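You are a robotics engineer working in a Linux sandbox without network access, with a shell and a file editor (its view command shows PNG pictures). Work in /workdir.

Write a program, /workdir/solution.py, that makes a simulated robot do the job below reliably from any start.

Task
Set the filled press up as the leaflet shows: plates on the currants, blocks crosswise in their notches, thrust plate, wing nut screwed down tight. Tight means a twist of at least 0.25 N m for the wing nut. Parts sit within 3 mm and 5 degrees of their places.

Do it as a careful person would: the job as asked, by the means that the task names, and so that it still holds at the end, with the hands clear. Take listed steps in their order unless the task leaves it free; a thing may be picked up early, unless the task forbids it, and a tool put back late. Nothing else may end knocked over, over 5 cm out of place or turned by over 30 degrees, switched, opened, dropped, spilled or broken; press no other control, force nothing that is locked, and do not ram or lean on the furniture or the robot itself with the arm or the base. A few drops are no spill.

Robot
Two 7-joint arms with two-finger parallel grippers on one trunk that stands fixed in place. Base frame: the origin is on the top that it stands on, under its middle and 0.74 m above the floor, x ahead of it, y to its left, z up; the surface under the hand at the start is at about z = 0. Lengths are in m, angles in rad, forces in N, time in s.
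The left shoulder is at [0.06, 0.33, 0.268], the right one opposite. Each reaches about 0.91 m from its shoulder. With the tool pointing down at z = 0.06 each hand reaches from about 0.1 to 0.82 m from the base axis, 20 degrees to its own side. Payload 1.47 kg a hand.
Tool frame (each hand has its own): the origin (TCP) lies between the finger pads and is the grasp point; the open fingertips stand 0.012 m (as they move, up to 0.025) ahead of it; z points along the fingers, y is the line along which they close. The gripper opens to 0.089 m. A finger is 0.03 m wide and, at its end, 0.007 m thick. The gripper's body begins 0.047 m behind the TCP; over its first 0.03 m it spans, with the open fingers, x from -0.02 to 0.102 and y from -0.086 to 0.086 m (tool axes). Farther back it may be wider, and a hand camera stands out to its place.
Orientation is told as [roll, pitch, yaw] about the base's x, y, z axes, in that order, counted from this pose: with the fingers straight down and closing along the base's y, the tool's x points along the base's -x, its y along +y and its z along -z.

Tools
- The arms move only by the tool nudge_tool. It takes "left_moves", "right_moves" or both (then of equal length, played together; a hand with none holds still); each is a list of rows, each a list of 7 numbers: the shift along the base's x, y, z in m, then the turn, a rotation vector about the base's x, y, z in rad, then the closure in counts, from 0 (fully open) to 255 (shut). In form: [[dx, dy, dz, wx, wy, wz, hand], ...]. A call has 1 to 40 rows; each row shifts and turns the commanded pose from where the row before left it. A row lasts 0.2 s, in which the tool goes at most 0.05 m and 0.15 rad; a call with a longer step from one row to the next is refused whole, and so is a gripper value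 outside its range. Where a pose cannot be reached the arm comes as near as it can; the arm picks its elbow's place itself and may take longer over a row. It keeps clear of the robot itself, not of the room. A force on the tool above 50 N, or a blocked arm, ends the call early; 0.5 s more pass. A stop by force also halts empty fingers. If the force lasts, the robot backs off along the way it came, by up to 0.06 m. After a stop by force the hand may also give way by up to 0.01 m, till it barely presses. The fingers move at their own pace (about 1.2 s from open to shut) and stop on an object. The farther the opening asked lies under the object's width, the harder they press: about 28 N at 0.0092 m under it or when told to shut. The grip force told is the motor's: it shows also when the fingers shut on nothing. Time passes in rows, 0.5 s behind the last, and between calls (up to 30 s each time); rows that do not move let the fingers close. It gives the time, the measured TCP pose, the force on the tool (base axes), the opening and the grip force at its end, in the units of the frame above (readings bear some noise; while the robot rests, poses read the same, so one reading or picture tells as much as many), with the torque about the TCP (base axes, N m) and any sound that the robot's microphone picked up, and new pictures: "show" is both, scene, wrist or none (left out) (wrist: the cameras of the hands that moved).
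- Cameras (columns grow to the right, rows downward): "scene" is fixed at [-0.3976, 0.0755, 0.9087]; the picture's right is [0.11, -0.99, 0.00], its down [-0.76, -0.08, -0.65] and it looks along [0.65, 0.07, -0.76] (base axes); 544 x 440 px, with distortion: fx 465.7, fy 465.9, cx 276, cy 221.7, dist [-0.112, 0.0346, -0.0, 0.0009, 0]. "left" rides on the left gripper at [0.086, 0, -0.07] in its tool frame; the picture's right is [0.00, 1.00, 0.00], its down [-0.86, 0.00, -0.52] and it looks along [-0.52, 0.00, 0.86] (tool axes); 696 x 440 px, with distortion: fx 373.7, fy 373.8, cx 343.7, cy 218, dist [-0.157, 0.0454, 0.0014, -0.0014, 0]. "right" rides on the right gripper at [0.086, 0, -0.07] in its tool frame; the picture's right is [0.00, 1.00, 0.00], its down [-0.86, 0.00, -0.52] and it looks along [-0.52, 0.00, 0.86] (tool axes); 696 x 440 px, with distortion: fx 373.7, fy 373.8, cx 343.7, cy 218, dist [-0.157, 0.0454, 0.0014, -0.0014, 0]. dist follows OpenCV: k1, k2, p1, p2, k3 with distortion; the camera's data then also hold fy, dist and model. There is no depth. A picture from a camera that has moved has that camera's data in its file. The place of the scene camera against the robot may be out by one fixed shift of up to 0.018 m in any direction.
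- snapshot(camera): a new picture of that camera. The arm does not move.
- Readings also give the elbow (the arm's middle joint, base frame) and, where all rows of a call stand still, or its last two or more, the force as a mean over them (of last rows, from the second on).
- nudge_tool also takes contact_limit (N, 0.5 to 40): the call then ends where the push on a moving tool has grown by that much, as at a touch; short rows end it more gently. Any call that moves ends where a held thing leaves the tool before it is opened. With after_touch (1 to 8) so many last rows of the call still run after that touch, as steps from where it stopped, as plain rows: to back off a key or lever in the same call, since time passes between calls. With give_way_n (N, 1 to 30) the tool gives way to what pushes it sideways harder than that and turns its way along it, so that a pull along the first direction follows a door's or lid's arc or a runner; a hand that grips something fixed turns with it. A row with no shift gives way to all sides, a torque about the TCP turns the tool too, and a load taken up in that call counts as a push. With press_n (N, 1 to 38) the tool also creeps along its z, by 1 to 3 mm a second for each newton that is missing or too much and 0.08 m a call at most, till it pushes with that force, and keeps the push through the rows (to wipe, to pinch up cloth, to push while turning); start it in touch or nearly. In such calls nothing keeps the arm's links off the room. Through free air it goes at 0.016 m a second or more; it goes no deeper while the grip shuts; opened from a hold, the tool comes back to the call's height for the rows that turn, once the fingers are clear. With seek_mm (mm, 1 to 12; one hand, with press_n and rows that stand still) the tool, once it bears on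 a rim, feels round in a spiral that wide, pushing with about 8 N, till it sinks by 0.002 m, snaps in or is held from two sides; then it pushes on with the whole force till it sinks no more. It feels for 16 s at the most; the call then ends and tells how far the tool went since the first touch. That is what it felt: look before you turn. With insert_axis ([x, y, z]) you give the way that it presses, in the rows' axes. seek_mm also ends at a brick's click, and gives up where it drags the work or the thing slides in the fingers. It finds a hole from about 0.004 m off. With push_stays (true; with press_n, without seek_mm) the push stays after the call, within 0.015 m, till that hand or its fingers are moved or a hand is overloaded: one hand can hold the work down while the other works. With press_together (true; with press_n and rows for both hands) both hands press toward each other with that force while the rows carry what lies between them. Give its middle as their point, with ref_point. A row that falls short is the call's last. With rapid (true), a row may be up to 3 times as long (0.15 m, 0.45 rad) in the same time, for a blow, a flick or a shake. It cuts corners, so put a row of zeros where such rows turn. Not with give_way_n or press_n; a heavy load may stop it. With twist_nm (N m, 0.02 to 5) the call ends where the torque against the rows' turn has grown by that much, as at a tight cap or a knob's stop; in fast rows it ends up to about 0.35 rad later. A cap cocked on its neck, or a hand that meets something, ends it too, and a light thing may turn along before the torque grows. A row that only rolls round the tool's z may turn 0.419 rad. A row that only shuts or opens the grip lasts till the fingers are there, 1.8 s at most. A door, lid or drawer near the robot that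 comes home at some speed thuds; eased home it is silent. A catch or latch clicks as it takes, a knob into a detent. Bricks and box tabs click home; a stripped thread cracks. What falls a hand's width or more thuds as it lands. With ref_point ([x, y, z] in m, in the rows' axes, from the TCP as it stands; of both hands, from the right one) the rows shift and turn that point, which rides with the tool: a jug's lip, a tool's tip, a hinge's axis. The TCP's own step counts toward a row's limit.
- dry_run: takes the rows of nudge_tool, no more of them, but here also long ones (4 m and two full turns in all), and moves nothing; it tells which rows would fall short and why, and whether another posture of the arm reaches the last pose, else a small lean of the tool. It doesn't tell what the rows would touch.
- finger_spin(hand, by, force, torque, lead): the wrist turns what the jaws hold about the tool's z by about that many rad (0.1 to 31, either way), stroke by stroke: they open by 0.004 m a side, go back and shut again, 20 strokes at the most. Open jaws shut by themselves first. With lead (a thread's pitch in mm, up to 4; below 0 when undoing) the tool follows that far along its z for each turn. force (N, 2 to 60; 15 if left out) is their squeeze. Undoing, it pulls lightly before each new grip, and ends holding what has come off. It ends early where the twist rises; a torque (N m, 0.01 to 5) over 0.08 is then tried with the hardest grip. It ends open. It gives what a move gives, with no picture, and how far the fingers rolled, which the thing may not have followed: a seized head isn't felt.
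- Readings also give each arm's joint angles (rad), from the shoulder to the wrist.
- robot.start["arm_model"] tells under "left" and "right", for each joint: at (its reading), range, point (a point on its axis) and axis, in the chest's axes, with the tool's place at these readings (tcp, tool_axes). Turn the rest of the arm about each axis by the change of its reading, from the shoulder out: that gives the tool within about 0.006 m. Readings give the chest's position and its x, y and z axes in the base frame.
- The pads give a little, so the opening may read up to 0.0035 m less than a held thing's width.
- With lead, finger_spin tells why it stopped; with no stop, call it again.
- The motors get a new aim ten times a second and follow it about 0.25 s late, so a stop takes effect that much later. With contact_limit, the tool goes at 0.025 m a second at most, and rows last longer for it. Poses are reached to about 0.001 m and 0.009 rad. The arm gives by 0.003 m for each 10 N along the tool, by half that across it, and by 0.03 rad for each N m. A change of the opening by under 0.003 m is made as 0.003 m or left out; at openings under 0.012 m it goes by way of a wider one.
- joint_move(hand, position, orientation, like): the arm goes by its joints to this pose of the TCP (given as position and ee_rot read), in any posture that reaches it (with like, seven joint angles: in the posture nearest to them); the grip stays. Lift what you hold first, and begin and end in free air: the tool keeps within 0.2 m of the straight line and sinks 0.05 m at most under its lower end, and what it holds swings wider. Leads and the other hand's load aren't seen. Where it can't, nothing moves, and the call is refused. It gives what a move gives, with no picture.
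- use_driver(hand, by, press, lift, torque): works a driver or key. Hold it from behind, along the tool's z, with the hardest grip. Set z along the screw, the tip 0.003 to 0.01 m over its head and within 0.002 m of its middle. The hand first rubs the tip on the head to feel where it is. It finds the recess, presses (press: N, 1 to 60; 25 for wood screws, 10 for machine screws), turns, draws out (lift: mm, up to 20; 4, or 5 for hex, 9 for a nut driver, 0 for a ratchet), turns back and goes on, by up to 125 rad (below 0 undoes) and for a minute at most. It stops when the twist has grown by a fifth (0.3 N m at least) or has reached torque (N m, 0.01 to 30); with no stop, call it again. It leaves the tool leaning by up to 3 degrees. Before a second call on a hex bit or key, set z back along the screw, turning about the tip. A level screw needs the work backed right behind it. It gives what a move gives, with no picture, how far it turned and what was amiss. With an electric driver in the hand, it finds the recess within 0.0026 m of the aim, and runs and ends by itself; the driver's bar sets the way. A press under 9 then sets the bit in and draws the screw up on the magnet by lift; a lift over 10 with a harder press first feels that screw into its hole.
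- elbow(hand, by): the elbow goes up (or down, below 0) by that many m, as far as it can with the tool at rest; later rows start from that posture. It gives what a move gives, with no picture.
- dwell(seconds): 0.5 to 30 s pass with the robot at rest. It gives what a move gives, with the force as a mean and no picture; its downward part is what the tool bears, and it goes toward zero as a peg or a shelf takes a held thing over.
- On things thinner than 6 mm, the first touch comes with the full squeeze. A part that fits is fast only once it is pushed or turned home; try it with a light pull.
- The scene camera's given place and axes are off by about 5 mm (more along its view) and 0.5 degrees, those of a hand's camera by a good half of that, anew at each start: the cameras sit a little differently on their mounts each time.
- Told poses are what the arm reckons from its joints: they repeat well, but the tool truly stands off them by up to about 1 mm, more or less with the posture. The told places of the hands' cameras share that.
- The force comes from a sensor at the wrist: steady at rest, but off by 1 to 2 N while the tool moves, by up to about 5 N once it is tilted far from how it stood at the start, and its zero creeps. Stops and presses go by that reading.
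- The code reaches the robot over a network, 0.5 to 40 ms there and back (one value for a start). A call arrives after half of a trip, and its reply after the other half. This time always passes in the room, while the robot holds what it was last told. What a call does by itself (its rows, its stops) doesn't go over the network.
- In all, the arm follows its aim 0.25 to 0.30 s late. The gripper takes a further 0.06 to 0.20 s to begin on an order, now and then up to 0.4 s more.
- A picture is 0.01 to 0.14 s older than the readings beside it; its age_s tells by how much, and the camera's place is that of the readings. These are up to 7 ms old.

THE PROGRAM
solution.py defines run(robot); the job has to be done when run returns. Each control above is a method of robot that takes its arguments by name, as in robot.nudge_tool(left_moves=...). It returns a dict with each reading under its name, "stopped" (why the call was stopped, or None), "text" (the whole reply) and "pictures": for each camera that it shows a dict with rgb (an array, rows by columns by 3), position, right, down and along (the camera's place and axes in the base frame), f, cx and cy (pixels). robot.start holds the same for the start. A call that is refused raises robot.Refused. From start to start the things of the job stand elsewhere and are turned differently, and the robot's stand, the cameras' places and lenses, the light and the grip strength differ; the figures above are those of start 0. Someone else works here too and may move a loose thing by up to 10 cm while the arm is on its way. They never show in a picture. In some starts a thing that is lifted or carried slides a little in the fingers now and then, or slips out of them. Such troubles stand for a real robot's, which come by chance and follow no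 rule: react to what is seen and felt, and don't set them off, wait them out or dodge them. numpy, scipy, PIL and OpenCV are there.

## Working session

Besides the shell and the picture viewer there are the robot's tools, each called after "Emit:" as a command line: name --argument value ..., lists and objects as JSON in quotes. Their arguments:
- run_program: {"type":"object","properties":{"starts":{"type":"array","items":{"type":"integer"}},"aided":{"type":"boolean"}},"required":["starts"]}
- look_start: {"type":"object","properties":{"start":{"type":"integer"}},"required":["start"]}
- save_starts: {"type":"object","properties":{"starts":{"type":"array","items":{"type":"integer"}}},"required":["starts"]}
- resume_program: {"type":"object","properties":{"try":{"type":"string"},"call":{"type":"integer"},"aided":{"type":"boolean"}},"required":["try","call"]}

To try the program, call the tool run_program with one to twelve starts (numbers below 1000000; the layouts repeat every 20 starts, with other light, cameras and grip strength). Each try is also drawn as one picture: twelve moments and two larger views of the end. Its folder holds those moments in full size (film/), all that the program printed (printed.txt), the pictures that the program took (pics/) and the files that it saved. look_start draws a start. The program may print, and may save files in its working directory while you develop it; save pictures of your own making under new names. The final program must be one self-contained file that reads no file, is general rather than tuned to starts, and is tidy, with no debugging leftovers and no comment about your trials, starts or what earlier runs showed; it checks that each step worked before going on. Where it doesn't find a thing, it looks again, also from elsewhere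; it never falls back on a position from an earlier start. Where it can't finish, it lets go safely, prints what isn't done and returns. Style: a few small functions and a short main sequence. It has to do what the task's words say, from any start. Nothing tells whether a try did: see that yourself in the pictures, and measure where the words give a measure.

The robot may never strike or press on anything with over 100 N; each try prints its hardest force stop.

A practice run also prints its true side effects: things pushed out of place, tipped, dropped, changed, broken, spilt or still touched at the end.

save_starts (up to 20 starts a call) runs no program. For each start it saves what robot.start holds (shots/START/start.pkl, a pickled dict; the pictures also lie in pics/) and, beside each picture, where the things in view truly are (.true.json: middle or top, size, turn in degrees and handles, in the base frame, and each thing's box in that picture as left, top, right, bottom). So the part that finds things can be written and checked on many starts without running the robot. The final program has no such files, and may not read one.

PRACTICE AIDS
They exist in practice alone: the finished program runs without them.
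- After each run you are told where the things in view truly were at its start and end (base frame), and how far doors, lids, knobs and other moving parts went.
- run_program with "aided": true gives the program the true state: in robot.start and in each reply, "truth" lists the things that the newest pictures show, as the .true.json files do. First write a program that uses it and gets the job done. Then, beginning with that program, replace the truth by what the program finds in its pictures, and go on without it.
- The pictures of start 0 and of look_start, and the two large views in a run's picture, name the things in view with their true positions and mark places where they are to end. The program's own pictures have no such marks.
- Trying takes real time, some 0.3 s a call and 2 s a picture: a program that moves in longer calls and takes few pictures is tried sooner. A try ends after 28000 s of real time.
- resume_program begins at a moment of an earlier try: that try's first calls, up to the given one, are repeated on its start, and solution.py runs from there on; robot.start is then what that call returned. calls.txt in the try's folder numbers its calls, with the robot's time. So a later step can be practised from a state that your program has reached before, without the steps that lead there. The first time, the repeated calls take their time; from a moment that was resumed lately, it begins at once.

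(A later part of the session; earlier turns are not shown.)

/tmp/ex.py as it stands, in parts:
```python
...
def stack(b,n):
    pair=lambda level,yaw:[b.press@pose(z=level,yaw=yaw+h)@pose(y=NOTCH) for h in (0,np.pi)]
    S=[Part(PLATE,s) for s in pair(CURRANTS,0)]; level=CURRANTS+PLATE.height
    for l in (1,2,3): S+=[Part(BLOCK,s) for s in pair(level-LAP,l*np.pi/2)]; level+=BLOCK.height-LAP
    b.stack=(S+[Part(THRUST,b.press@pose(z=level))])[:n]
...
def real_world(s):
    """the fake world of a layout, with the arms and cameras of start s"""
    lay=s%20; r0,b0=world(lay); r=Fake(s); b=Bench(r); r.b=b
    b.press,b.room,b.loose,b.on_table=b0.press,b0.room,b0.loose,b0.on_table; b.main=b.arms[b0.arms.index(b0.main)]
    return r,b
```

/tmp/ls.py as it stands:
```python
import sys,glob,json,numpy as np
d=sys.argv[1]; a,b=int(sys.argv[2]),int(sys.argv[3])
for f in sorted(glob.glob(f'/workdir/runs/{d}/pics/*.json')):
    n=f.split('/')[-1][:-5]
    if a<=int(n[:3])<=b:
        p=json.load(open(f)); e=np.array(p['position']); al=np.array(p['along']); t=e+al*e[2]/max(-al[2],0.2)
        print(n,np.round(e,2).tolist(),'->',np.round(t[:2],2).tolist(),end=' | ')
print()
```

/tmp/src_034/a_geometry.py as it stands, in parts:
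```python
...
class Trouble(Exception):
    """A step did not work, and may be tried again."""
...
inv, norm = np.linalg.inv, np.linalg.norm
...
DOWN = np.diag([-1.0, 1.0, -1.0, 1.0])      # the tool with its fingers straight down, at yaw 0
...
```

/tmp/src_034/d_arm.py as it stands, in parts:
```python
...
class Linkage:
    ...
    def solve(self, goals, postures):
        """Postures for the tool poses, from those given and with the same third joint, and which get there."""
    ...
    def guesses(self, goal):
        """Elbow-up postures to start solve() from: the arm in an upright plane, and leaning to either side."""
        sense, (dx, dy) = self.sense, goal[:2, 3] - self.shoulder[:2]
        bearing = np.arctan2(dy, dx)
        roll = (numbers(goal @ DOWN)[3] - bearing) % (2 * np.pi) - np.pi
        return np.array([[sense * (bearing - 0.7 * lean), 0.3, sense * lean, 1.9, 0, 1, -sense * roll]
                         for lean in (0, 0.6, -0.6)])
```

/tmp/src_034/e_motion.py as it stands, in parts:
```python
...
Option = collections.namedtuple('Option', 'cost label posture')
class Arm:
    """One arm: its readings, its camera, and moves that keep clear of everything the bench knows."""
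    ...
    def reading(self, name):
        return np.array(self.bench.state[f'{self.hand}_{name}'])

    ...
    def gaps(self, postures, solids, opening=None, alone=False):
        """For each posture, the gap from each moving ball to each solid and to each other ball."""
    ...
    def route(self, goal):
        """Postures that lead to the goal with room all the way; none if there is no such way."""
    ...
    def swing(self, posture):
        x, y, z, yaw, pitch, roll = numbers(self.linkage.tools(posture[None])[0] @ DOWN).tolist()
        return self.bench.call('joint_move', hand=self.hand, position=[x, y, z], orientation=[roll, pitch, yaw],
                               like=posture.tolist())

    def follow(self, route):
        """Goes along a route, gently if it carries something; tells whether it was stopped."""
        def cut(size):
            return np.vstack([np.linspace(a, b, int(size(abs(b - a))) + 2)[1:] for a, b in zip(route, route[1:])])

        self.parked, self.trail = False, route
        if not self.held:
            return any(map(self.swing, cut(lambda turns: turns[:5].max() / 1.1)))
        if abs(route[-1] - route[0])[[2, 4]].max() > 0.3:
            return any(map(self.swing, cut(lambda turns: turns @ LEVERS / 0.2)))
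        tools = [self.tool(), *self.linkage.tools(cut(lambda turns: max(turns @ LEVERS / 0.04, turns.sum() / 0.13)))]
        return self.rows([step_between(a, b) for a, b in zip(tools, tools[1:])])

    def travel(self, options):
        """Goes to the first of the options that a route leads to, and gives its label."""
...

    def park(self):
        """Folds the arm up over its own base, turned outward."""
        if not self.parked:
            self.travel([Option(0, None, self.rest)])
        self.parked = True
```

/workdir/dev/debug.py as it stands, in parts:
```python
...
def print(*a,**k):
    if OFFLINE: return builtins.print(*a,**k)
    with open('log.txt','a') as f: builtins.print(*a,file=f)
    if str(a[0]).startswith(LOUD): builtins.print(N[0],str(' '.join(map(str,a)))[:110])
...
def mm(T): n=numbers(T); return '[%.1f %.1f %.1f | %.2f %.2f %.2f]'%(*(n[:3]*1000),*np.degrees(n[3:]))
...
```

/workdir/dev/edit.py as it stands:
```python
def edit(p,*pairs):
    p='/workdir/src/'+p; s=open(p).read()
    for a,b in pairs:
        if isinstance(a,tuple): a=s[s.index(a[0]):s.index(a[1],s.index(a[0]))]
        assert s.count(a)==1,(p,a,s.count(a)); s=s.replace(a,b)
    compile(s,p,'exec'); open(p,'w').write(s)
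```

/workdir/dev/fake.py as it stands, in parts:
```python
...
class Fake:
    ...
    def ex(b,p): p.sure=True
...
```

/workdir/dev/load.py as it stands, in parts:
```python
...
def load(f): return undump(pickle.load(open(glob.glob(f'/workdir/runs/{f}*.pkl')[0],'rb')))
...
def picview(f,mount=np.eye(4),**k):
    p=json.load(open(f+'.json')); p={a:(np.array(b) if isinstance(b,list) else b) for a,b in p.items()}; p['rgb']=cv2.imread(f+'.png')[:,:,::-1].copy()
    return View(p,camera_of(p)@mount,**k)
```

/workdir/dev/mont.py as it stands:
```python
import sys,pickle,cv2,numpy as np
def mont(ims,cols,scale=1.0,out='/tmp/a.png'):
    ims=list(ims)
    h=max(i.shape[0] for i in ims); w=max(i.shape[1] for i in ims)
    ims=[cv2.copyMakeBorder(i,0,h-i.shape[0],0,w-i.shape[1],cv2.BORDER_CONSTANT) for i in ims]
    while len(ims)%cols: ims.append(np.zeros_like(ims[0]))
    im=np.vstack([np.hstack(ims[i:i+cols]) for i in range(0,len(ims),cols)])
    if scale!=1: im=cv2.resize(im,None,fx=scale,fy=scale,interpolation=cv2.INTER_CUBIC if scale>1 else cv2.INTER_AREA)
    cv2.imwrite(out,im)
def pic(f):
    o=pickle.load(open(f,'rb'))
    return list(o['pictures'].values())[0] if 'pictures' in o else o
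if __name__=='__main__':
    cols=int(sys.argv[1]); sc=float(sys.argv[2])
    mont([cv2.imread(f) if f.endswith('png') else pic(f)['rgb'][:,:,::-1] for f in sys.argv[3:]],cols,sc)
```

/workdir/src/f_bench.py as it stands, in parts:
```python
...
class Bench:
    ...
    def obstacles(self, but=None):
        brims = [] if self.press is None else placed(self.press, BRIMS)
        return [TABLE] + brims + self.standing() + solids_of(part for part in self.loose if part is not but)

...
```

```bash
cd /workdir && cat > /tmp/e6.py <<'E'
exec(open('/workdir/dev/load.py').read())
b=load('038_start316/0000_r'); L=b.arms[0]; q=L.reading('joint angles'); S=b.obstacles()
g=L.gaps(q[None],S)[0]; print('gaps',np.round(g.min(1),3)); print('to',g.argmin(1), 'solids from',g.shape[1]-len(S))
t=time.time(); w=L.route(L.rest); print(np.array(w),time.time()-t)
prev=picview('/workdir/runs/036_start316/pics/425_left'); print(mm(prev.camera@inv(L.lens)@DOWN))
for n in ('422','425','427'): print(n,mm(picview(f'/workdir/runs/036_start316/pics/{n}_left').camera@inv(L.lens)@DOWN))
E
python3 /tmp/e6.py; python3 /tmp/ls.py 036_start316 415 500; ls runs/036_start316/pics | tail -3; sed -n '371,383p' runs/036_start316/calls.txt | tr '\n' ';'
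```

```text
gaps [0.192 0.19  0.152 0.19  0.217 0.18  0.206 0.164 0.102 0.049 0.018 0.02  0.055 0.037 0.026 0.016 0.028 0.053 0.086 0.086 0.086 0.086 0.077 0.064 0.085 0.107 0.106 0.119 0.118 0.098 0.081 0.072 0.113
 0.076 0.133 0.125]
to [53 77 93 95 55 55 55 55 55 55 55 55 55 17 55 17 17 16 54 54 54 54 54 55 55 11 12 11 12 12 13 16 16 16 55 54] solids from 50
[] 0.38613271713256836
[-74.7 -150.6 176.7 | -30.17 0.03 0.21]
422 [98.4 -91.6 176.7 | -150.10 0.47 0.19]
425 [-74.7 -150.6 176.7 | -30.17 0.03 0.21]
427 [-80.5 -170.6 176.8 | -0.25 0.12 0.15]
416_left [-0.02, 0.13, 0.37] -> [0.09, 0.32] | 418_left [0.08, 0.04, 0.25] -> [0.08, 0.2] | 422_left [0.17, -0.05, 0.25] -> [0.04, -0.12] | 425_left [-0.15, -0.11, 0.25] -> [-0.02, -0.18] | 427_left [-0.17, -0.17, 0.25] -> [-0.02, -0.17] | 
425_left.png
427_left.json
427_left.png
371 940.3 s nudge_tool;372 941.9 s joint_move;373 942.7 s nudge_tool;374 959.7 s nudge_tool;375 963.1 s joint_move;376 963.8 s nudge_tool;377 966.2 s joint_move;378 970.8 s joint_move;379 971.6 s nudge_tool;380 973.2 s joint_move;381 974.0 s nudge_tool;382 993.0 s nudge_tool;383 1007.3 s nudge_tool;
```

```bash
cd /workdir && python3 - <<'E'
import sys; sys.path.insert(0,'/workdir/dev')
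from edit import edit
edit('e_motion.py' if 'def park' in open('/workdir/src/e_motion.py').read() else 'd_arm.py',
 ("        self.parked, self.trail = False, route\n","        self.parked, self.trail = False, (self.trail + route)[-11:]\n"),
 ('''        """Folds the arm up over its own base, turned outward."""
        if not self.parked:
            self.travel([Option(0, None, self.rest)])
        self.parked = True
''','''        """Folds the arm up over its own base, turned outward; out of a corner, it first goes back the way it came."""
        for _ in range(4):
            if self.parked:
                return
            self.parked = self.travel([Option(0, posture is self.rest, posture) for posture in [self.rest] + self.trail])
        raise Trouble(f'the {self.hand} arm finds no way back')
'''))
E
grep -v "# DEBUG" src/*.py | awk -F: '{ s=$0; sub(/^[^:]*:/,"",s); if (length(s)>120) print }'
cat > /tmp/e6.py <<'E'
exec(open('/tmp/ex.py').read())
b0=load('038_start316/0000_r'); q=b0.arms[0].reading('joint angles')
for keep in (11,2,-1):
    r,b=real_world(316); stack(b,7); b.loose=[]; L=b.arms[0]; b.arms[1].park()
    T=[picview(f'/workdir/runs/036_start316/pics/{n}_left').camera@inv(L.lens) for n in ('422','425')]
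    Q=[L.linkage.solve([T[0]],L.linkage.guesses(T[0])[:1])[0][0],L.linkage.solve([T[1]],[q])[0][0],q]
    L.swing(Q[0])
    for g in Q[1:]:
        w=L.route(g); print(len(w),end=' ')
        if w: L.follow(w)
        else: L.trail+=[L.reading('joint angles'),g]; L.swing(g)
    if keep==2: L.trail=L.trail[-2:]
    if keep==-1:
        _r=Arm.route
        def ro(s,goal):
            t=s.trail; s.trail=[]; w=_r(s,goal); s.trail=t; return w
        Arm.route=ro
    t=time.time(); n=r.n
    try: L.park(); print('parked',r.n-n,'%.1f'%(time.time()-t))
    except Trouble as e: print(e,r.n-n)
E
python3 /tmp/e6.py
```

```text
src/e_motion.py:            self.parked = self.travel([Option(0, posture is self.rest, posture) for posture in [self.rest] + self.trail])
3 2 parked 5 4.5
3 2 the left arm finds no way back 4
3 2 parked 6 4.0
```

```bash
cd /workdir; wc -l src/*.py; grep -v "# DEBUG" src/*.py | awk -F: '{s=$0;sub(/^[^:]*:/,"",s);if(length(s)>120)print}'; cat src/e_motion.py
```

```text
  134 src/a_geometry.py
  199 src/b_things.py
  327 src/c_vision.py
   95 src/d_arm.py
  188 src/e_motion.py
  212 src/f_bench.py
  291 src/g_handling.py
  199 src/h_task.py
 1645 total
src/e_motion.py:            self.parked = self.travel([Option(0, posture is self.rest, posture) for posture in [self.rest] + self.trail])


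LEVERS = np.array([0.7, 0.7, 0.4, 0.55, 0.3, 0.3, 0.12])      # how far each joint moves the arm, m per rad
Option = collections.namedtuple('Option', 'cost label posture')


class Arm:
    """One arm: its readings, its camera, and moves that keep clear of everything the bench knows."""

    def __init__(self, bench, hand):
        self.bench, self.hand, self.linkage = bench, hand, Linkage(bench.state, hand)
        self.lens = inv(self.tool()) @ camera_of(bench.state['pictures'][hand])
        self.rest = np.array([0.9 * np.sign(self.linkage.shoulder[1]) * self.linkage.sense, -0.5, 0, 0.8, 0, 1.9, 0])
        self.closure, self.parked, self.trail = 0, False, []
        self.held, self.held_width = None, 0.0      # held is a Part in the tool frame

    def reading(self, name):
        return np.array(self.bench.state[f'{self.hand}_{name}'])

    def tool(self):
        return pose(*self.reading('position'), *self.reading('ee_rot')[::-1]) @ DOWN

    def other(self):
        return next(arm for arm in self.bench.arms if arm is not self)

    def on_tool(self, opening=None):
        """Balls that cover the hand and what it holds; with an opening given, the empty hand."""
        hand = hand_balls(opening or self.reading('grip_width'))
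        if opening or not self.held:
            return hand
        return np.vstack([hand, np.pad(self.held.points(), ((0, 0), (0, 1)), constant_values=0.002)])

    def balls(self, resting=False):
        posture = self.rest if resting else self.reading('joint angles')
        middles, radii = self.linkage.balls(posture[None], self.on_tool())
        return np.c_[middles[0], radii]

    def view(self):
        """The newest picture of this hand's camera."""
        blind = [faces for arm in self.bench.arms
                 for faces in placed(arm.tool(), finger_solids(arm.reading('grip_width')))]
        return View(self.bench.state['pictures'][self.hand], self.tool() @ self.lens, blind,
                    np.vstack([self.balls()[:12], self.other().balls()[:len(ARM_BALLS)]]))

    def look(self):
        self.rows([np.zeros(6)], show='wrist')
        return self.view()

    def gaps(self, postures, solids, opening=None, alone=False):
        """For each posture, the gap from each moving ball to each solid and to each other ball."""
        middles, radii = self.linkage.balls(postures, self.on_tool(opening))
        others = self.other().balls(resting=alone)
        middles = middles.astype(np.float32)
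        balls = np.concatenate([middles[:, :9], np.tile(np.float32(others[:, :3]), (len(middles), 1, 1))], axis=1)
        apart = (middles ** 2).sum(2)[..., None] + (balls ** 2).sum(2)[:, None] - 2 * middles @ balls.swapaxes(1, 2)
        gaps = [np.sqrt(abs(apart)) - np.float32(np.r_[radii[:9], others[:, 3]])]
        gaps[0][:, :len(ARM_BALLS) - 5, :9] = 1
        gaps += [distance(middles, [np.float32(faces)])[..., None] for faces in solids]
        return (np.concatenate(gaps, axis=2) - np.float32(radii[:, None]))[:, 5:]

    def options(self, ways, solids, opening=None, alone=False):
        """Those of the ways, pairs of a label and a list of tool poses, that the arm can go; the roomiest first.

        Each option has the posture at the way's first pose. With alone, the other arm is taken to be parked.
        """
        if not ways:
            return []
        paths, now = np.array([path for _, path in ways]), self.reading('joint angles')
        index = np.repeat(np.arange(len(paths)), 3)
        postures = np.vstack([self.linkage.guesses(path[0]) for path in paths])
        first, cost = postures, abs(postures[:, 2] - now[2]) if self.held else 0.3 * abs(postures[:, 2])
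        for stage in range(paths.shape[1]):
            postures, good = self.linkage.solve(paths[index, stage], postures)
            first = postures if stage == 0 else first
            index, postures, first, cost = index[good], postures[good], first[good], cost[good]
            if not len(index):
                return []
            gaps = self.gaps(postures, solids, opening, alone)
            links, hand = gaps[:, :len(ARM_BALLS) - 5].min((1, 2)), gaps[:, len(ARM_BALLS) - 5:].min((1, 2))
            cost = cost + 8 * np.maximum(0.04 - links, 0) + 15 * np.maximum((0.008 if stage else 0.03) - hand, 0)
            cost = cost + np.maximum(abs(postures[:, [3, 6]] - [1.65, 0]) - [1.15, 2.5], 0).sum(1)
            good = (links > 0.008) & (hand > (0.012 if stage == 0 else -0.001))
            index, postures, first, cost = index[good], postures[good], first[good], cost[good]
            if not len(index):
                return []
        cost = cost + 0.1 * abs(first - now) @ LEVERS
        return [Option(cost[best], ways[index[best]][0], first[best]) for best in np.argsort(cost)]

    def stopovers(self, end):
        """Postures near one end of a route: the tool raised straight, raised and shifted at random, and folded up."""
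        tool = self.linkage.tools(end[None])[0]
        out = (tool[:3, 3] - self.linkage.shoulder) * [1, 1, 0]
        tools = [shifted(tool, out * pull * (0.4 / norm(out) - 1) + [0, 0, max(0.06, level - tool[2, 3])])
                 for level, pull in itertools.product((0, 0.25, 0.35, 0.48), (0, 0.5, 1))]
        draws = np.random.default_rng(0).uniform(-1, 1, (80, 6)) * np.linspace(0.2, 1, 80)[:, None]
        tools += [shifted(tool, [0.2 * x, 0.2 * y, 0.05 + 0.3 * abs(z)]) @ pose(0, 0, 0, yaw, 0.5 * pitch, 0.5 * roll)
                  for x, y, z, yaw, pitch, roll in draws]
        postures, good = self.linkage.solve(tools, [end] * len(tools))
        return np.vstack([postures[good], np.r_[end[0], self.rest[1:]], np.r_[end[0], self.rest[1:4], end[4:]]])

    def route(self, goal):
        """Postures that lead to the goal with room all the way; none if there is no such way."""
        ends = np.array([self.reading('joint angles'), goal])
        nodes, solids = np.vstack([ends, *self.trail, *map(self.stopovers, ends)]), self.bench.obstacles()
        at_ends = self.gaps(ends, solids).min(0)

        def penalties(postures):
            gaps = self.gaps(postures, solids)
            room = np.where(gaps < at_ends - 0.004, gaps, 1).min((1, 2))
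            return np.where(room > 0.012, 30 * np.maximum(0.04 - room, 0), np.inf)

        lengths, penalty = abs(nodes[:, None] - nodes) @ LEVERS + 0.1, penalties(nodes)
        costs, checked, best = lengths + np.maximum.outer(penalty, penalty), set(), (np.inf, [])
        while len(checked) < 250:
            least, towards = dijkstra(costs, indices=1, return_predecessors=True)
            if best[0] <= least[0] + 1e-6 + 0.02 * len(checked):
                break
            way = [0]
            while way[-1] != 1:
                way.append(towards[way[-1]])
            for a, b in set(zip(way, way[1:])) - checked:
                checked.add((a, b))
                between = np.linspace(nodes[a], nodes[b], int(lengths[a, b] / 0.02))
                costs[a, b] = costs[b, a] = lengths[a, b] + penalties(between).max()
            best = min(best, (costs[way[:-1], way[1:]].sum(), way))
        return list(nodes[best[1]])

    def swing(self, posture):
        x, y, z, yaw, pitch, roll = numbers(self.linkage.tools(posture[None])[0] @ DOWN).tolist()
        return self.bench.call('joint_move', hand=self.hand, position=[x, y, z], orientation=[roll, pitch, yaw],
                               like=posture.tolist())

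    def follow(self, route):
        """Goes along a route, gently if it carries something; tells whether it was stopped."""
        def cut(size):
            return np.vstack([np.linspace(a, b, int(size(abs(b - a))) + 2)[1:] for a, b in zip(route, route[1:])])

        self.parked, self.trail = False, (self.trail + route)[-11:]
        if not self.held:
            return any(map(self.swing, cut(lambda turns: turns[:5].max() / 1.1)))
        if abs(route[-1] - route[0])[[2, 4]].max() > 0.3:
            return any(map(self.swing, cut(lambda turns: turns @ LEVERS / 0.2)))
        tools = [self.tool(), *self.linkage.tools(cut(lambda turns: max(turns @ LEVERS / 0.04, turns.sum() / 0.13)))]
        return self.rows([step_between(a, b) for a, b in zip(tools, tools[1:])])

    def travel(self, options):
        """Goes to the first of the options that a route leads to, and gives its label."""
        for option in options[:12]:
            route = self.route(option.posture)
            with contextlib.suppress(self.bench.robot.Refused):
                if route and self.follow(route):
                    raise Trouble(f'the {self.hand} arm was stopped on its way')
                if route:
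                    return option.label
        if options and not (self.held or self.parked or options[0].posture is self.rest):
            self.park()
            return self.travel(options)
        raise Trouble(f'the {self.hand} arm finds no clear way')

    def rows(self, steps, **how):
        """Runs rows of shift and turn; tells whether they were stopped."""
        rows = [[*map(float, step), self.closure] for step in steps]
        return any(self.bench.call('nudge_tool', **{self.hand + '_moves': rows[first:first + 40]}, **how)
                   for first in range(0, len(rows), 40))

    def move(self, step, pace=0.02, **how):
        """A straight move by at most pace a row; tells whether it was stopped."""
        step = np.pad(step, (0, 6 - len(step)))
        count = int(max(norm(step[:3]) / pace, norm(step[3:]) / 0.12)) + 1
        return self.rows([step / count] * count, **how)

    def glide(self, goal, pace=0.02, **how):
        return self.move(step_between(self.tool(), goal), pace, **how)

    def back_off(self, way, pace=0.02):
        self.glide(self.tool() @ pose(z=-way), pace)

    def fingers(self, opening):
        self.closure = int(round(255 * max(0, 1 - opening / 0.089)))
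        self.rows([np.zeros(6)])

    def park(self):
        """Folds the arm up over its own base, turned outward; out of a corner, it first goes back the way it came."""
        for _ in range(4):
            if self.parked:
                return
            self.parked = self.travel([Option(0, posture is self.rest, posture) for posture in [self.rest] + self.trail])
        raise Trouble(f'the {self.hand} arm finds no way back')
```

```bash
cd /workdir; cat src/a_geometry.py src/b_things.py src/d_arm.py
```

```text
"""Sets up a filled basket press: two plates, three crosswise layers of blocks, thrust plate, wing nut.

The hands' cameras find the press and the parts by fitting their shapes to the pictures. The nearer hand then takes
one part after the other, sees how it sits in the fingers, lowers it till it touches, and checks where it lies.

Poses are 4 x 4 matrices in the base frame. A part's frame lies in the middle of its underside (a plate's
under its batten), x along its length. The press's frame has x along the split between the plates.
"""
import collections
import contextlib
import itertools

import cv2
import numpy as np
from scipy.ndimage import binary_dilation
from scipy.sparse.csgraph import dijkstra
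from scipy.spatial import ConvexHull
from scipy.spatial.transform import Rotation


class Trouble(Exception):
    """A step did not work, and may be tried again."""


class Impasse(Exception):
    """The job cannot go on."""


# ---------------------------------------------------------------- geometry

def pose(x=0.0, y=0.0, z=0.0, yaw=0.0, pitch=0.0, roll=0.0):
    matrix = np.eye(4)
    matrix[:3, :3] = Rotation.from_euler('xyz', [roll, pitch, yaw]).as_matrix()
    matrix[:3, 3] = x, y, z
    return matrix


def numbers(matrix):
    """The inverse of pose(): x, y, z, yaw, pitch, roll."""
    return np.r_[matrix[:3, 3], Rotation.from_matrix(matrix[:3, :3]).as_euler('xyz')[::-1]]


def carry(matrix, points):
    return np.asarray(points) @ matrix[:3, :3].T + matrix[:3, 3]


def step_between(a, b):
    """The shift and the rotation vector, in base axes, that lead from pose a to pose b."""
    return np.r_[b[:3, 3] - a[:3, 3], Rotation.from_matrix(b[:3, :3] @ a[:3, :3].T).as_rotvec()]


def shifted(matrix, shift):
    return pose(*shift) @ matrix


def unit(vector):
    return vector / norm(vector)


def all_round(count, turns=1):
    """Evenly spread angles round the circle, or round 1 / turns of it."""
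    return np.arange(count) * 2 * np.pi / count / turns


inv, norm = np.linalg.inv, np.linalg.norm
HALF_TURN, FLIP = pose(yaw=np.pi), pose(roll=np.pi)
DOWN = np.diag([-1.0, 1.0, -1.0, 1.0])      # the tool with its fingers straight down, at yaw 0


def rectangle(x0, x1, y0, y1, z):
    return np.array([[x0, y0, z], [x1, y0, z], [x1, y1, z], [x0, y1, z]])


def arc(radius, z, start=0.0, end=2 * np.pi, count=33):
    angles = np.linspace(start, end, count)
    return np.c_[radius * np.cos(angles), radius * np.sin(angles), np.full(count, z)]


def solid(*corners):
    """A convex body, as the rows (nx, ny, nz, d) of its faces."""
    return np.unique(ConvexHull(np.vstack(corners)).equations.round(6), axis=0)


def box(x0, x1, y0, y1, z0, z1):
    return solid(rectangle(x0, x1, y0, y1, z0), rectangle(x0, x1, y0, y1, z1))


def cylinder(radius, z0, z1):
    return solid(arc(radius, z0, count=21), arc(radius, z1, count=21))


def placed(matrix, solids):
    """The solids, moved to a pose."""
    back = inv(matrix)
    return [faces @ back for faces in solids]


def distance(points, solids):
    """How far each point lies outside the solids, at least."""
    flat = points.reshape(-1, 3).T
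    gaps = [(faces[:, :3] @ flat + faces[:, 3:]).max(0) for faces in solids]
    return np.min(gaps, axis=0).reshape(points.shape[:-1])


def hidden(eye, points, solids):
    """Which points lie behind one of the solids, seen from the eye."""
    result = np.zeros(len(points), bool)
    for faces in solids:
        height, rate = faces[:, :3] @ eye + faces[:, 3], (points - eye) @ faces[:, :3].T
        crossing = -height / np.where(abs(rate) < 1e-9, 1e-9, rate)
        enter, leave = np.where(rate <= -1e-9, crossing, 0).max(1), np.where(rate <= -1e-9, 1, crossing).min(1)
        result |= (enter < leave) & (enter < 0.995)
    return result


def edges(path, spacing=0.002, closed=False):
    """Points along an edge of a face that looks up, each with one just ahead and one just above it.

    The brighter side is on the path's left.
    """
    path = np.vstack([path, path[:1]]) if closed else np.asarray(path, float)
    triples = []
    for a, b in zip(path[:-1], path[1:]):
        count = max(1, int(norm(b - a) / spacing))
        points = a + np.outer((np.arange(count) + 0.5) / count, b - a)
        triples.append(np.stack([points, points + unit(b - a) * 1e-4, points + [0, 0, 1e-4]], axis=1))
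    return np.vstack(triples)


def beside(outline, *gaps):
    """Points that run round a closed anticlockwise outline at these gaps, inside it for gaps below zero."""
    triples = edges(outline, closed=True)
    outward = np.cross(triples[:, 1] - triples[:, 0], [0, 0, 1e4])
    return np.vstack([triples[:, 0] + gap * outward for gap in gaps])


# ---------------------------------------------------------------- the things

TRAY, CURRANTS, RIM, SPINDLE_TOP = 0.04, 0.124, 0.1345, 0.233       # heights above the table
NOTCH = 0.032       # from a bar's middle to each notch, and from the spindle to each bar
LAP = 0.010         # how far two crossed bars sink into each other

Shape = collections.namedtuple('Shape', 'colour edges solids')
# The tool's pose in a held part's frame, the part's width there, and how far the fingers lean sideways as they take it.
Grip = collections.namedtuple('Grip', 'hold width lean')


def fingertip(opening):
    """How far the fingertips stand ahead of the tool's origin."""
    return 0.026 - 1.8 * opening ** 2


def grips_on(face, width, depth):
    """Straight, pitched and leaning grips from above a face, with the fingertips this deep below it."""
    slants = [(0, 0), (0.45, 0), (0.9, 0), (0, 0.3), (-0.45, 0), (-0.9, 0), (0, -0.3)]
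    grips = []
    for yaw, (pitch, lean) in itertools.product((0, np.pi), slants):
        height = fingertip(width) * np.cos(pitch) + 0.015 * abs(np.sin(pitch)) - depth
        grips.append(Grip(face @ pose(0, 0, height, yaw, pitch) @ DOWN, width, lean))
    return grips


class Kind:
    """What is known about one sort of part: its looks, its shape, how it can lie and how it can be taken.

    turns is how many ways round it looks the same; lies are the pitch and roll, in degrees, at which it may come
    to rest besides upright. holds are the grips that fit into the press, tops those that can stand it upright on
    the table. slack is how far x, y, z and the tilt may be off in the press.
    """

    def __init__(self, name, colour, height, turns, lines, solids, lies, holds, grips, slack):
        self.name, self.colour, self.height, self.solids, self.slack = name, colour, height, solids, slack
        self.edges, self.round = np.vstack(lines), turns > 2
        self.turns = [pose(yaw=yaw) for yaw in all_round(turns)]
        self.holds = [Grip(turn @ hold @ HALF_TURN @ DOWN, grips[0].width, lean)
                      for turn in self.turns for hold in holds for lean in (0, 0.15, -0.15)]
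        self.grips = [grip._replace(hold=turn @ grip.hold) for turn in self.turns for grip in grips]
        self.tops = [grip for grip in self.grips if grip.hold[2, 2] < -0.5 and grip.hold[2, 0] > -0.6]
        self.points = self.edges[::len(self.edges) // 40, 0]
        attitudes = [pose(pitch=pitch, roll=roll) for pitch, roll in np.radians([(0, 0)] + lies)]
        self.rests = [pose(z=-carry(attitude, self.edges[:, 0])[:, 2].min()) @ attitude for attitude in attitudes]
        outline = self.edges[ConvexHull(self.edges[:, 0, :2]).vertices, 0]
        outline[:, 2] = outline[:, 2].mean()
        self.pattern = [(colour, beside(outline, -0.003), 1), (colour, beside(outline, 0.012, 0.02), -1)]


def bar_top(top):
    """The edges of a bar's upper side: round its faces, along its notches and under their chamfers."""
    lines = [edges(rectangle(x0, x1, -0.01, 0.01, top), closed=True)
             for x0, x1 in ((-0.055, -0.0443), (-0.0197, 0.0197), (0.0443, 0.055))]
    for side, x in itertools.product((1, -1), (NOTCH, -NOTCH)):
        lines.append(edges([[side * (x + end), -side * 0.01, top - 0.005] for end in (-0.008, 0.008)]))
        lines.append(edges([[side * (x + 0.0108), side * y, top - 0.0015] for y in (0.01, -0.01)]))
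    return np.vstack(lines)


def bar_solids(top, bottom):
    pieces = [(-0.0548, -0.044), (-0.02, 0.02), (0.044, 0.0548)]
    return ([box(-0.0548, 0.0548, -0.0098, 0.0098, bottom, top - 0.0053)]
            + [box(x0, x1, -0.0098, 0.0098, 0.0003, top - 0.0003) for x0, x1 in pieces])


def flanks(profile, half):
    """The edges of the upright sides, at y = +-half, of a part whose right half has this (x, z) profile in mm."""
    path = np.c_[np.array(profile) / 1000, [half] * len(profile)]
    side = carry(pose(roll=np.pi / 2), np.vstack([edges(path), edges(path[::-1] * [-1, 1, 1])]))
    return np.vstack([side, carry(HALF_TURN, side)])


def rims(outline, height):
    """The lower and the upper edges of an upright wall round an anticlockwise outline."""
    points, ahead, _ = edges(outline, closed=True).swapaxes(0, 1)
    outside = points + np.cross(ahead - points, [0, 0, 1])
    return np.vstack([np.stack([points, ahead, outside], axis=1),
                      np.stack([points, 2 * points - ahead, outside], axis=1) + [0, 0, height]])


def half_disc(z, less=0.0):
    return arc(0.069 - less, z, 0.015, np.pi - 0.015, 15) - [0, NOTCH, 0]


PROFILE = [(0, 0), (19.7, 0), (21.2, 1.5), (21.2, 5), (42.8, 5), (42.8, 1.5), (44.3, 0), (55, 0)]
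CUT_OUT = [[-0.069, -0.031], [-0.0097, -0.031], [-0.0097, -0.0226], [0.0097, -0.0226], [0.0097, -0.031]]
DISC = np.vstack([np.c_[CUT_OUT, [0] * 5], half_disc(0)[:-1]])
PLATE = Kind(
    'pressing plate', 'wood', 0.032, 1,
    [bar_top(0.032), edges(DISC + [0, 0, 0.012], closed=True),
     carry(FLIP, edges(DISC[::-1] * [1, -1, 1], closed=True)), rims(DISC, 0.012),
     flanks([(55, 12)] + [(x, 32 - z) for x, z in PROFILE[::-1]], 0.01)],
    bar_solids(0.032, 0.01) + [solid(half_disc(0.0003, 0.001), half_disc(0.0117, 0.001))],
    lies=[(0, 180), (0, 136), (0, 90), (0, 216)], holds=[pose(-0.039, 0, 0.043), pose(0.039, 0, 0.043, np.pi)],
    grips=sum((grips_on(pose(x, 0, 0.032), 0.02, 0.016) for x in (0, -0.039, 0.039)), [])
    + grips_on(pose(0, 0.003) @ FLIP, 0.068, 0.012)
    + grips_on(pose(0, 0.037, 0.006, roll=-np.pi / 2), 0.012, 0.02)
    + grips_on(pose(0.035, -0.031, 0.006, roll=np.pi / 2), 0.012, 0.016),
    slack=(0.0018, 0.0014, 0.008, 0.045))

BLOCK = Kind(
    'press block', 'wood', 0.024, 2,
    [bar_top(0.024), carry(FLIP, bar_top(0)), flanks(PROFILE + [(x, 24 - z) for x, z in PROFILE[::-1]], 0.01)],
    bar_solids(0.024, 0.0053), lies=[(0, 90), (90, 0)], holds=[pose(-0.038, 0, 0.0375)],
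    grips=sum((grips_on(pose(x, 0, 0.012, roll=roll) @ pose(z=0.022 - width / 2), width, 0.016)
               for roll, width in zip(all_round(4), (0.02, 0.024) * 2) for x in (0, -0.042)), []),
    slack=(0.0028, 0.0028, 0.0022, 0.045))

THRUST = Kind(
    'thrust plate', 'dark', 0.018, 12,
    [edges(arc(0.044, 0.005)), edges(arc(0.009, 0.018))]
    + [carry(FLIP, edges(arc(radius, 0))) for radius in (0.044, 0.009)],
    [cylinder(0.043, 0.0003, 0.0047), cylinder(0.0175, 0.0003, 0.0177)],
    lies=[(0, 180)], holds=[pose(z=0.0315)],
    grips=grips_on(pose(z=0.018), 0.036, 0.012)[:3] + grips_on(FLIP, 0.087, 0.016)[2:3],
    slack=(0.0028, 0.0028, 0.003, 0.06))

WING = [(16, 9), (41.5, 16.3), (43.2, 32.5), (40.2, 36.7), (26, 36.7), (16, 27.8)]
NUT_HALF = np.vstack([edges(arc(0.016, 0.025, 0.5, 2.64, 11))] + [
    carry(pose(x0, 0, z0, 0, np.arctan2(z0 - z1, x1 - x0)) @ FLIP, edges(side))
    for (x0, z0), (x1, z1) in np.stack([WING[:-1], WING[1:]], axis=1) / 1000
    for side in np.split(rectangle(0, np.hypot(x1 - x0, z1 - z0), -0.004, 0.004, 0), 2)])
NUT = Kind(
    'wing nut', 'red', 0.037, 2,
    [NUT_HALF, carry(HALF_TURN, NUT_HALF), edges(arc(0.0082, 0.027)[::-1]), carry(FLIP, edges(arc(0.016, 0))),
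     carry(FLIP, edges(arc(0.0082, 0)[::-1])), flanks(WING, 0.004), flanks([(16, 1), (16, 9)], 0)],
    [cylinder(0.015, 0.0003, 0.024), box(-0.041, 0.041, -0.0035, 0.0035, 0.016, 0.026),
     box(0.028, 0.041, -0.0035, 0.0035, 0.016, 0.0367), box(-0.041, -0.028, -0.0035, 0.0035, 0.016, 0.0367)],
    lies=[(0, 90), (16, 90), (-16, 90), (0, 140), (0, 180)], holds=[pose(z=0.031)],
    grips=grips_on(pose(z=0.027), 0.032, 0.02) + grips_on(pose(0.036, 0, 0.037), 0.008, 0.017)
    + grips_on(FLIP, 0.032, 0.014) + grips_on(pose(0, -0.016, 0.0135, roll=np.pi / 2), 0.027, 0.022),
    slack=(0.005, 0.005, 0.02, 0.12))
KINDS = PLATE, BLOCK, THRUST, NUT


class Part:
    """One part. It is not sure if it has fallen, or if it was not clearly seen."""

    def __init__(self, kind, place, sure=True):
        self.kind, self.place, self.sure = kind, place, sure

    def points(self):
        return carry(self.place, self.kind.points)

    def solids(self):
        return placed(self.place, self.kind.solids)

    def core(self, size=0.55):
        """Points inside the part: those of its edges, drawn in toward its middle."""
        return size * self.points() + (1 - size) * self.points().mean(0)

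    def overlaps(self, other):
        return distance(self.core(), other.solids()).min() < -0.001

    def sits_in(self, slot):
        off = inv(slot) @ self.place
        askew = abs(off[1, 0]) if self.kind.colour == 'wood' else 0
        facing = off[0, 0] > 0 or self.kind is not PLATE
        return facing and (abs(np.r_[off[:3, 3], max(np.arccos(min(off[2, 2], 1)), askew)]) < self.kind.slack).all()


def solids_of(parts):
    return [faces for part in parts for faces in part.solids()]


# The fixed things. A pattern lists level points that should have a colour (weight above 0) or should not (below 0).
STAVE = edges(rectangle(0.0712, 0.079, -0.0094, 0.0094, RIM), 0.003, closed=True)
STAVES = np.vstack([carry(pose(yaw=yaw), STAVE) for yaw in all_round(20)])
SPINDLE = solid(arc(0.009, 0, count=21), arc(0.009, SPINDLE_TOP - 0.004, count=21), arc(0.005, SPINDLE_TOP, count=21))
LEG = solid(rectangle(0.08, 0.117, -0.012, 0.012, 0), rectangle(0.08, 0.117, -0.012, 0.012, 0.01),
            rectangle(0.064, 0.086, -0.012, 0.012, TRAY))
DISH = pose(0.1, 0.1, 0, np.pi / 4)
PRESS = [SPINDLE, cylinder(0.086, TRAY, CURRANTS), cylinder(0.098, TRAY, 0.065),
         *placed(DISH, [cylinder(0.03, 0, 0.014), box(-0.05, -0.012, -0.007, 0.007, 0.028, 0.052)]),
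         *(LEG @ pose(yaw=yaw) for yaw in all_round(4))]
BRIMS = [cylinder(0.086, TRAY, RIM), *placed(DISH, [cylinder(0.038, 0, 0.026)])]    # a part may lie in them
PRESS_PATTERN = [('red', np.vstack([arc(radius, RIM - 0.01) for radius in (0.03, 0.045, 0.06)]), 0.7),
                 ('red', arc(0.075, RIM, count=60), -0.5), ('wood', arc(0.075, RIM, count=60), 0.5),
                 ('wood', arc(0.125, RIM, count=60), -0.2)]
SPOUT = np.linspace([0.073, 0.073, 0.04], [0.086, 0.086, 0.04], 9)
FEET = np.vstack([arc(radius, 0.004, turn - 0.07, turn + 0.07, 5) for radius in (0.1, 0.11) for turn in all_round(4)])
SPOUT_PATTERN = [('red', SPOUT, 0.5), ('red', FEET, 0.4), ('paper', arc(0.033, 0.024) + [0.1, 0.1, 0], 0.3)]

SHEET = pose(y=0.097, yaw=np.pi, roll=np.pi / 3)        # the leaflet leans back on a stand; y runs up its face
LEAFLET = Shape('paper', carry(SHEET, edges(rectangle(-0.21, 0.21, 0, 0.297, 0), 0.006, closed=True)),
                [solid(rectangle(-0.213, 0.213, -0.1, 0.099, 0), rectangle(-0.213, 0.213, -0.1, -0.054, 0.267))])
LEAFLET_PATTERN = [('paper', carry(SHEET, np.linspace([x0, y, 0], [x1, y, 0], 30)), weight) for x0, x1, y, weight in (
    (-0.2, 0.2, 0.145, 0.4), (0.03, 0.2, 0.285, 0.15), (-0.2, 0.2, -0.02, -0.15), (0.07, 0.085, 0.06, 0.15),
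    (-0.055, -0.035, 0.06, 0.15), (-0.135, -0.11, 0.06, 0.15), (0.105, 0.175, 0.06, -0.3), (-0.01, 0.05, 0.06, -0.3),
    (-0.175, -0.135, 0.2, -0.15), (-0.235, -0.22, 0.145, -0.05), (0.22, 0.235, 0.145, -0.05))]
WALL = box(-2, 2, -0.1, -0.02, -1, 0.545)       # stands a little behind the table's edge
WALL_PATTERN = [('wood', np.linspace([-0.4, y, 0], [0.4, y, 0], 100), weight) for y, weight in (
    (-0.15, 0.25), (-0.08, 0.25), (-0.03, 0.25), (-0.006, 0.25), (0.006, -0.5), (0.03, -0.5))]
TABLE = box(-2, 2, -2, 2, -1, 0)
MAST = [cylinder(0.053, 0, 0.06), box(-0.11, 0.076, -0.029, 0.029, 0.06, 0.105),        # the robot's camera post
        solid(arc(0.025, 0.1) + [-0.012, 0, 0], arc(0.04, 0.9) + [-0.2, 0, 0])]


# ---------------------------------------------------------------- the arms

# Balls that cover an arm that stands straight up: joints before the ball, place from the shoulder, radius.
ARM_BALLS = np.array([
    [0, 0, 0, -0.24, 0.065], [0, 0, 0, -0.18, 0.06], [0, 0, 0, -0.12, 0.06], [1, 0, 0, -0.06, 0.06],
    [1, 0, 0, 0, 0.07], [2, 0, 0.075, 0, 0.065], [2, 0, 0.07, 0.06, 0.06], [2, 0, 0.02, 0.12, 0.06],
    [2, 0, 0, 0.18, 0.055], [3, 0.02, 0, 0.24, 0.055], [3, 0.053, 0, 0.293, 0.06], [4, 0.053, -0.07, 0.293, 0.065],
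    [4, 0.01, -0.07, 0.34, 0.06], [4, -0.015, -0.03, 0.39, 0.055], [4, -0.025, 0, 0.44, 0.05],
    [5, -0.025, 0, 0.49, 0.05], [5, -0.025, -0.02, 0.54, 0.05], [5, -0.025, -0.05, 0.59, 0.045],
    [5, -0.025, -0.06, 0.635, 0.048], [6, -0.025, 0, 0.635, 0.05], [6, -0.1, 0, 0.63, 0.055],
    [6, -0.1, 0, 0.68, 0.05], [7, -0.1, 0, 0.73, 0.048]])


def hand_balls(opening):
    """Balls that cover the gripper and its camera, in the tool frame."""
    half, tip = opening / 2, fingertip(opening)
    side = [[x, half + 0.004, z, 0.008] for x in (-0.008, 0.008) for z in (tip - 0.007, tip - 0.02)]
    side += [[0, half + 0.012, -0.018, 0.016], [0, 0.035 + 0.6 * half, -0.05, 0.024], [0, 0.02, -0.1, 0.04]]
    middle = [[0, 0, -0.066, 0.028], [-0.04, 0, -0.095, 0.026], [0.05, 0, -0.09, 0.026], [0.088, 0, -0.08, 0.03]]
    return np.vstack([side, np.array(side) * [1, -1, 1, 1], middle])


def finger_solids(opening):
    """What the fingers hide from the hand's camera, in the tool frame."""
    half, tip = opening / 2, fingertip(opening) + 0.001
    finger = [box(-0.0165, 0.0165, half, half + 0.014, tip - 0.055, tip),
              solid(rectangle(-0.019, 0.019, half + 0.006, half + 0.022, tip - 0.036),
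                    rectangle(-0.019, 0.019, 0.01, 0.048 + 0.8 * half, -0.05))]
    return finger + placed(HALF_TURN, finger)


class Linkage:
    """The kinematics of one arm. Its methods take many postures at once."""

    def __init__(self, start, hand):
        model, chest = start['arm_model'][hand], np.array(start['chest position'])
        self.range = np.array(model['range']) + [0.12, -0.12]
        self.range[3] = 0.03, self.range[3, 1] + 0.07
        self.points, self.axes = model['point'] + chest, model['axis'] / norm(model['axis'], axis=1, keepdims=True)
        tool = np.eye(4)
        tool[:3, :3] = Rotation.from_matrix(np.transpose(model['tool_axes'])).as_matrix()
        tool[:3, 3] = model['tcp'] + chest
        upright = self.links(-np.array([model['at']]))[0]
        self.points = np.array([carry(link, point) for link, point in zip(upright, self.points)])
        self.axes = np.array([link[:3, :3] @ axis for link, axis in zip(upright, self.axes)])
        self.tool, self.shoulder, self.sense = upright[7] @ tool, self.points[1], np.sign(self.axes[0, 2])

    def links(self, postures):
        """How each link has moved from where it is when the arm stands straight up."""
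        turns = np.tile(np.eye(4), (len(postures), 8, 1, 1))
        spins = Rotation.from_rotvec((postures[..., None] * self.axes).reshape(-1, 3)).as_matrix().reshape(-1, 7, 3, 3)
        turns[:, 1:, :3, :3] = spins
        turns[:, 1:, :3, 3] = self.points - np.einsum('njab,jb->nja', spins, self.points)
        for joint in range(2, 8):
            turns[:, joint] = turns[:, joint - 1] @ turns[:, joint]
        return turns

    def tools(self, postures):
        return self.links(postures)[:, 7] @ self.tool

    def balls(self, postures, on_tool):
        """The middles and the radii of the balls of the arm and of those that ride on its tool."""
        links = self.links(postures)
        middles = np.c_[ARM_BALLS[:, 1:4] * [1, self.sense, 1] + self.shoulder, np.ones(len(ARM_BALLS))]
        arm = np.einsum('nbij,bj->nbi', links[:, ARM_BALLS[:, 0].astype(int), :3], middles)
        tool = np.einsum('nij,bj->nbi', (links[:, 7] @ self.tool)[:, :3], np.c_[on_tool[:, :3], np.ones(len(on_tool))])
        return np.concatenate([arm, tool], axis=1), np.r_[ARM_BALLS[:, 4], on_tool[:, 3]]

    def solve(self, goals, postures):
        """Postures for the tool poses, from those given and with the same third joint, and which get there."""
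        goals, postures = np.asarray(goals), np.array(postures, float)
        for _ in range(40):
            links = self.links(postures)
            tools = links[:, 7] @ self.tool
            turn = Rotation.from_matrix(goals[:, :3, :3] @ tools[:, :3, :3].swapaxes(1, 2)).as_rotvec()
            error = np.c_[goals[:, :3, 3] - tools[:, :3, 3], 0.3 * turn]
            axes = np.einsum('njab,jb->nja', links[:, :7, :3, :3], self.axes) * (np.arange(7) != 2)[:, None]
            points = np.einsum('njab,jb->nja', links[:, :7, :3, :3], self.points) + links[:, :7, :3, 3]
            slopes = np.concatenate([np.cross(axes, tools[:, None, :3, 3] - points), 0.3 * axes], axis=2)
            damped = slopes.swapaxes(1, 2) @ slopes + 2e-4 * np.eye(6)
            step = (slopes @ np.linalg.solve(damped, error[..., None]))[..., 0]
            postures = np.clip(postures + step / np.maximum(1, abs(step).max(1, keepdims=True) / 0.4), *self.range.T)
            if abs(step).max() < 1e-4:
                break
        return postures, norm(error, axis=1) < 5e-4

    def guesses(self, goal):
        """Elbow-up postures to start solve() from: the arm in an upright plane, and leaning to either side."""
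        sense, (dx, dy) = self.sense, goal[:2, 3] - self.shoulder[:2]
        bearing = np.arctan2(dy, dx)
        roll = (numbers(goal @ DOWN)[3] - bearing) % (2 * np.pi) - np.pi
        return np.array([[sense * (bearing - 0.7 * lean), 0.3, sense * lean, 1.9, 0, 1, -sense * roll]
                         for lean in (0, 0.6, -0.6)])
```

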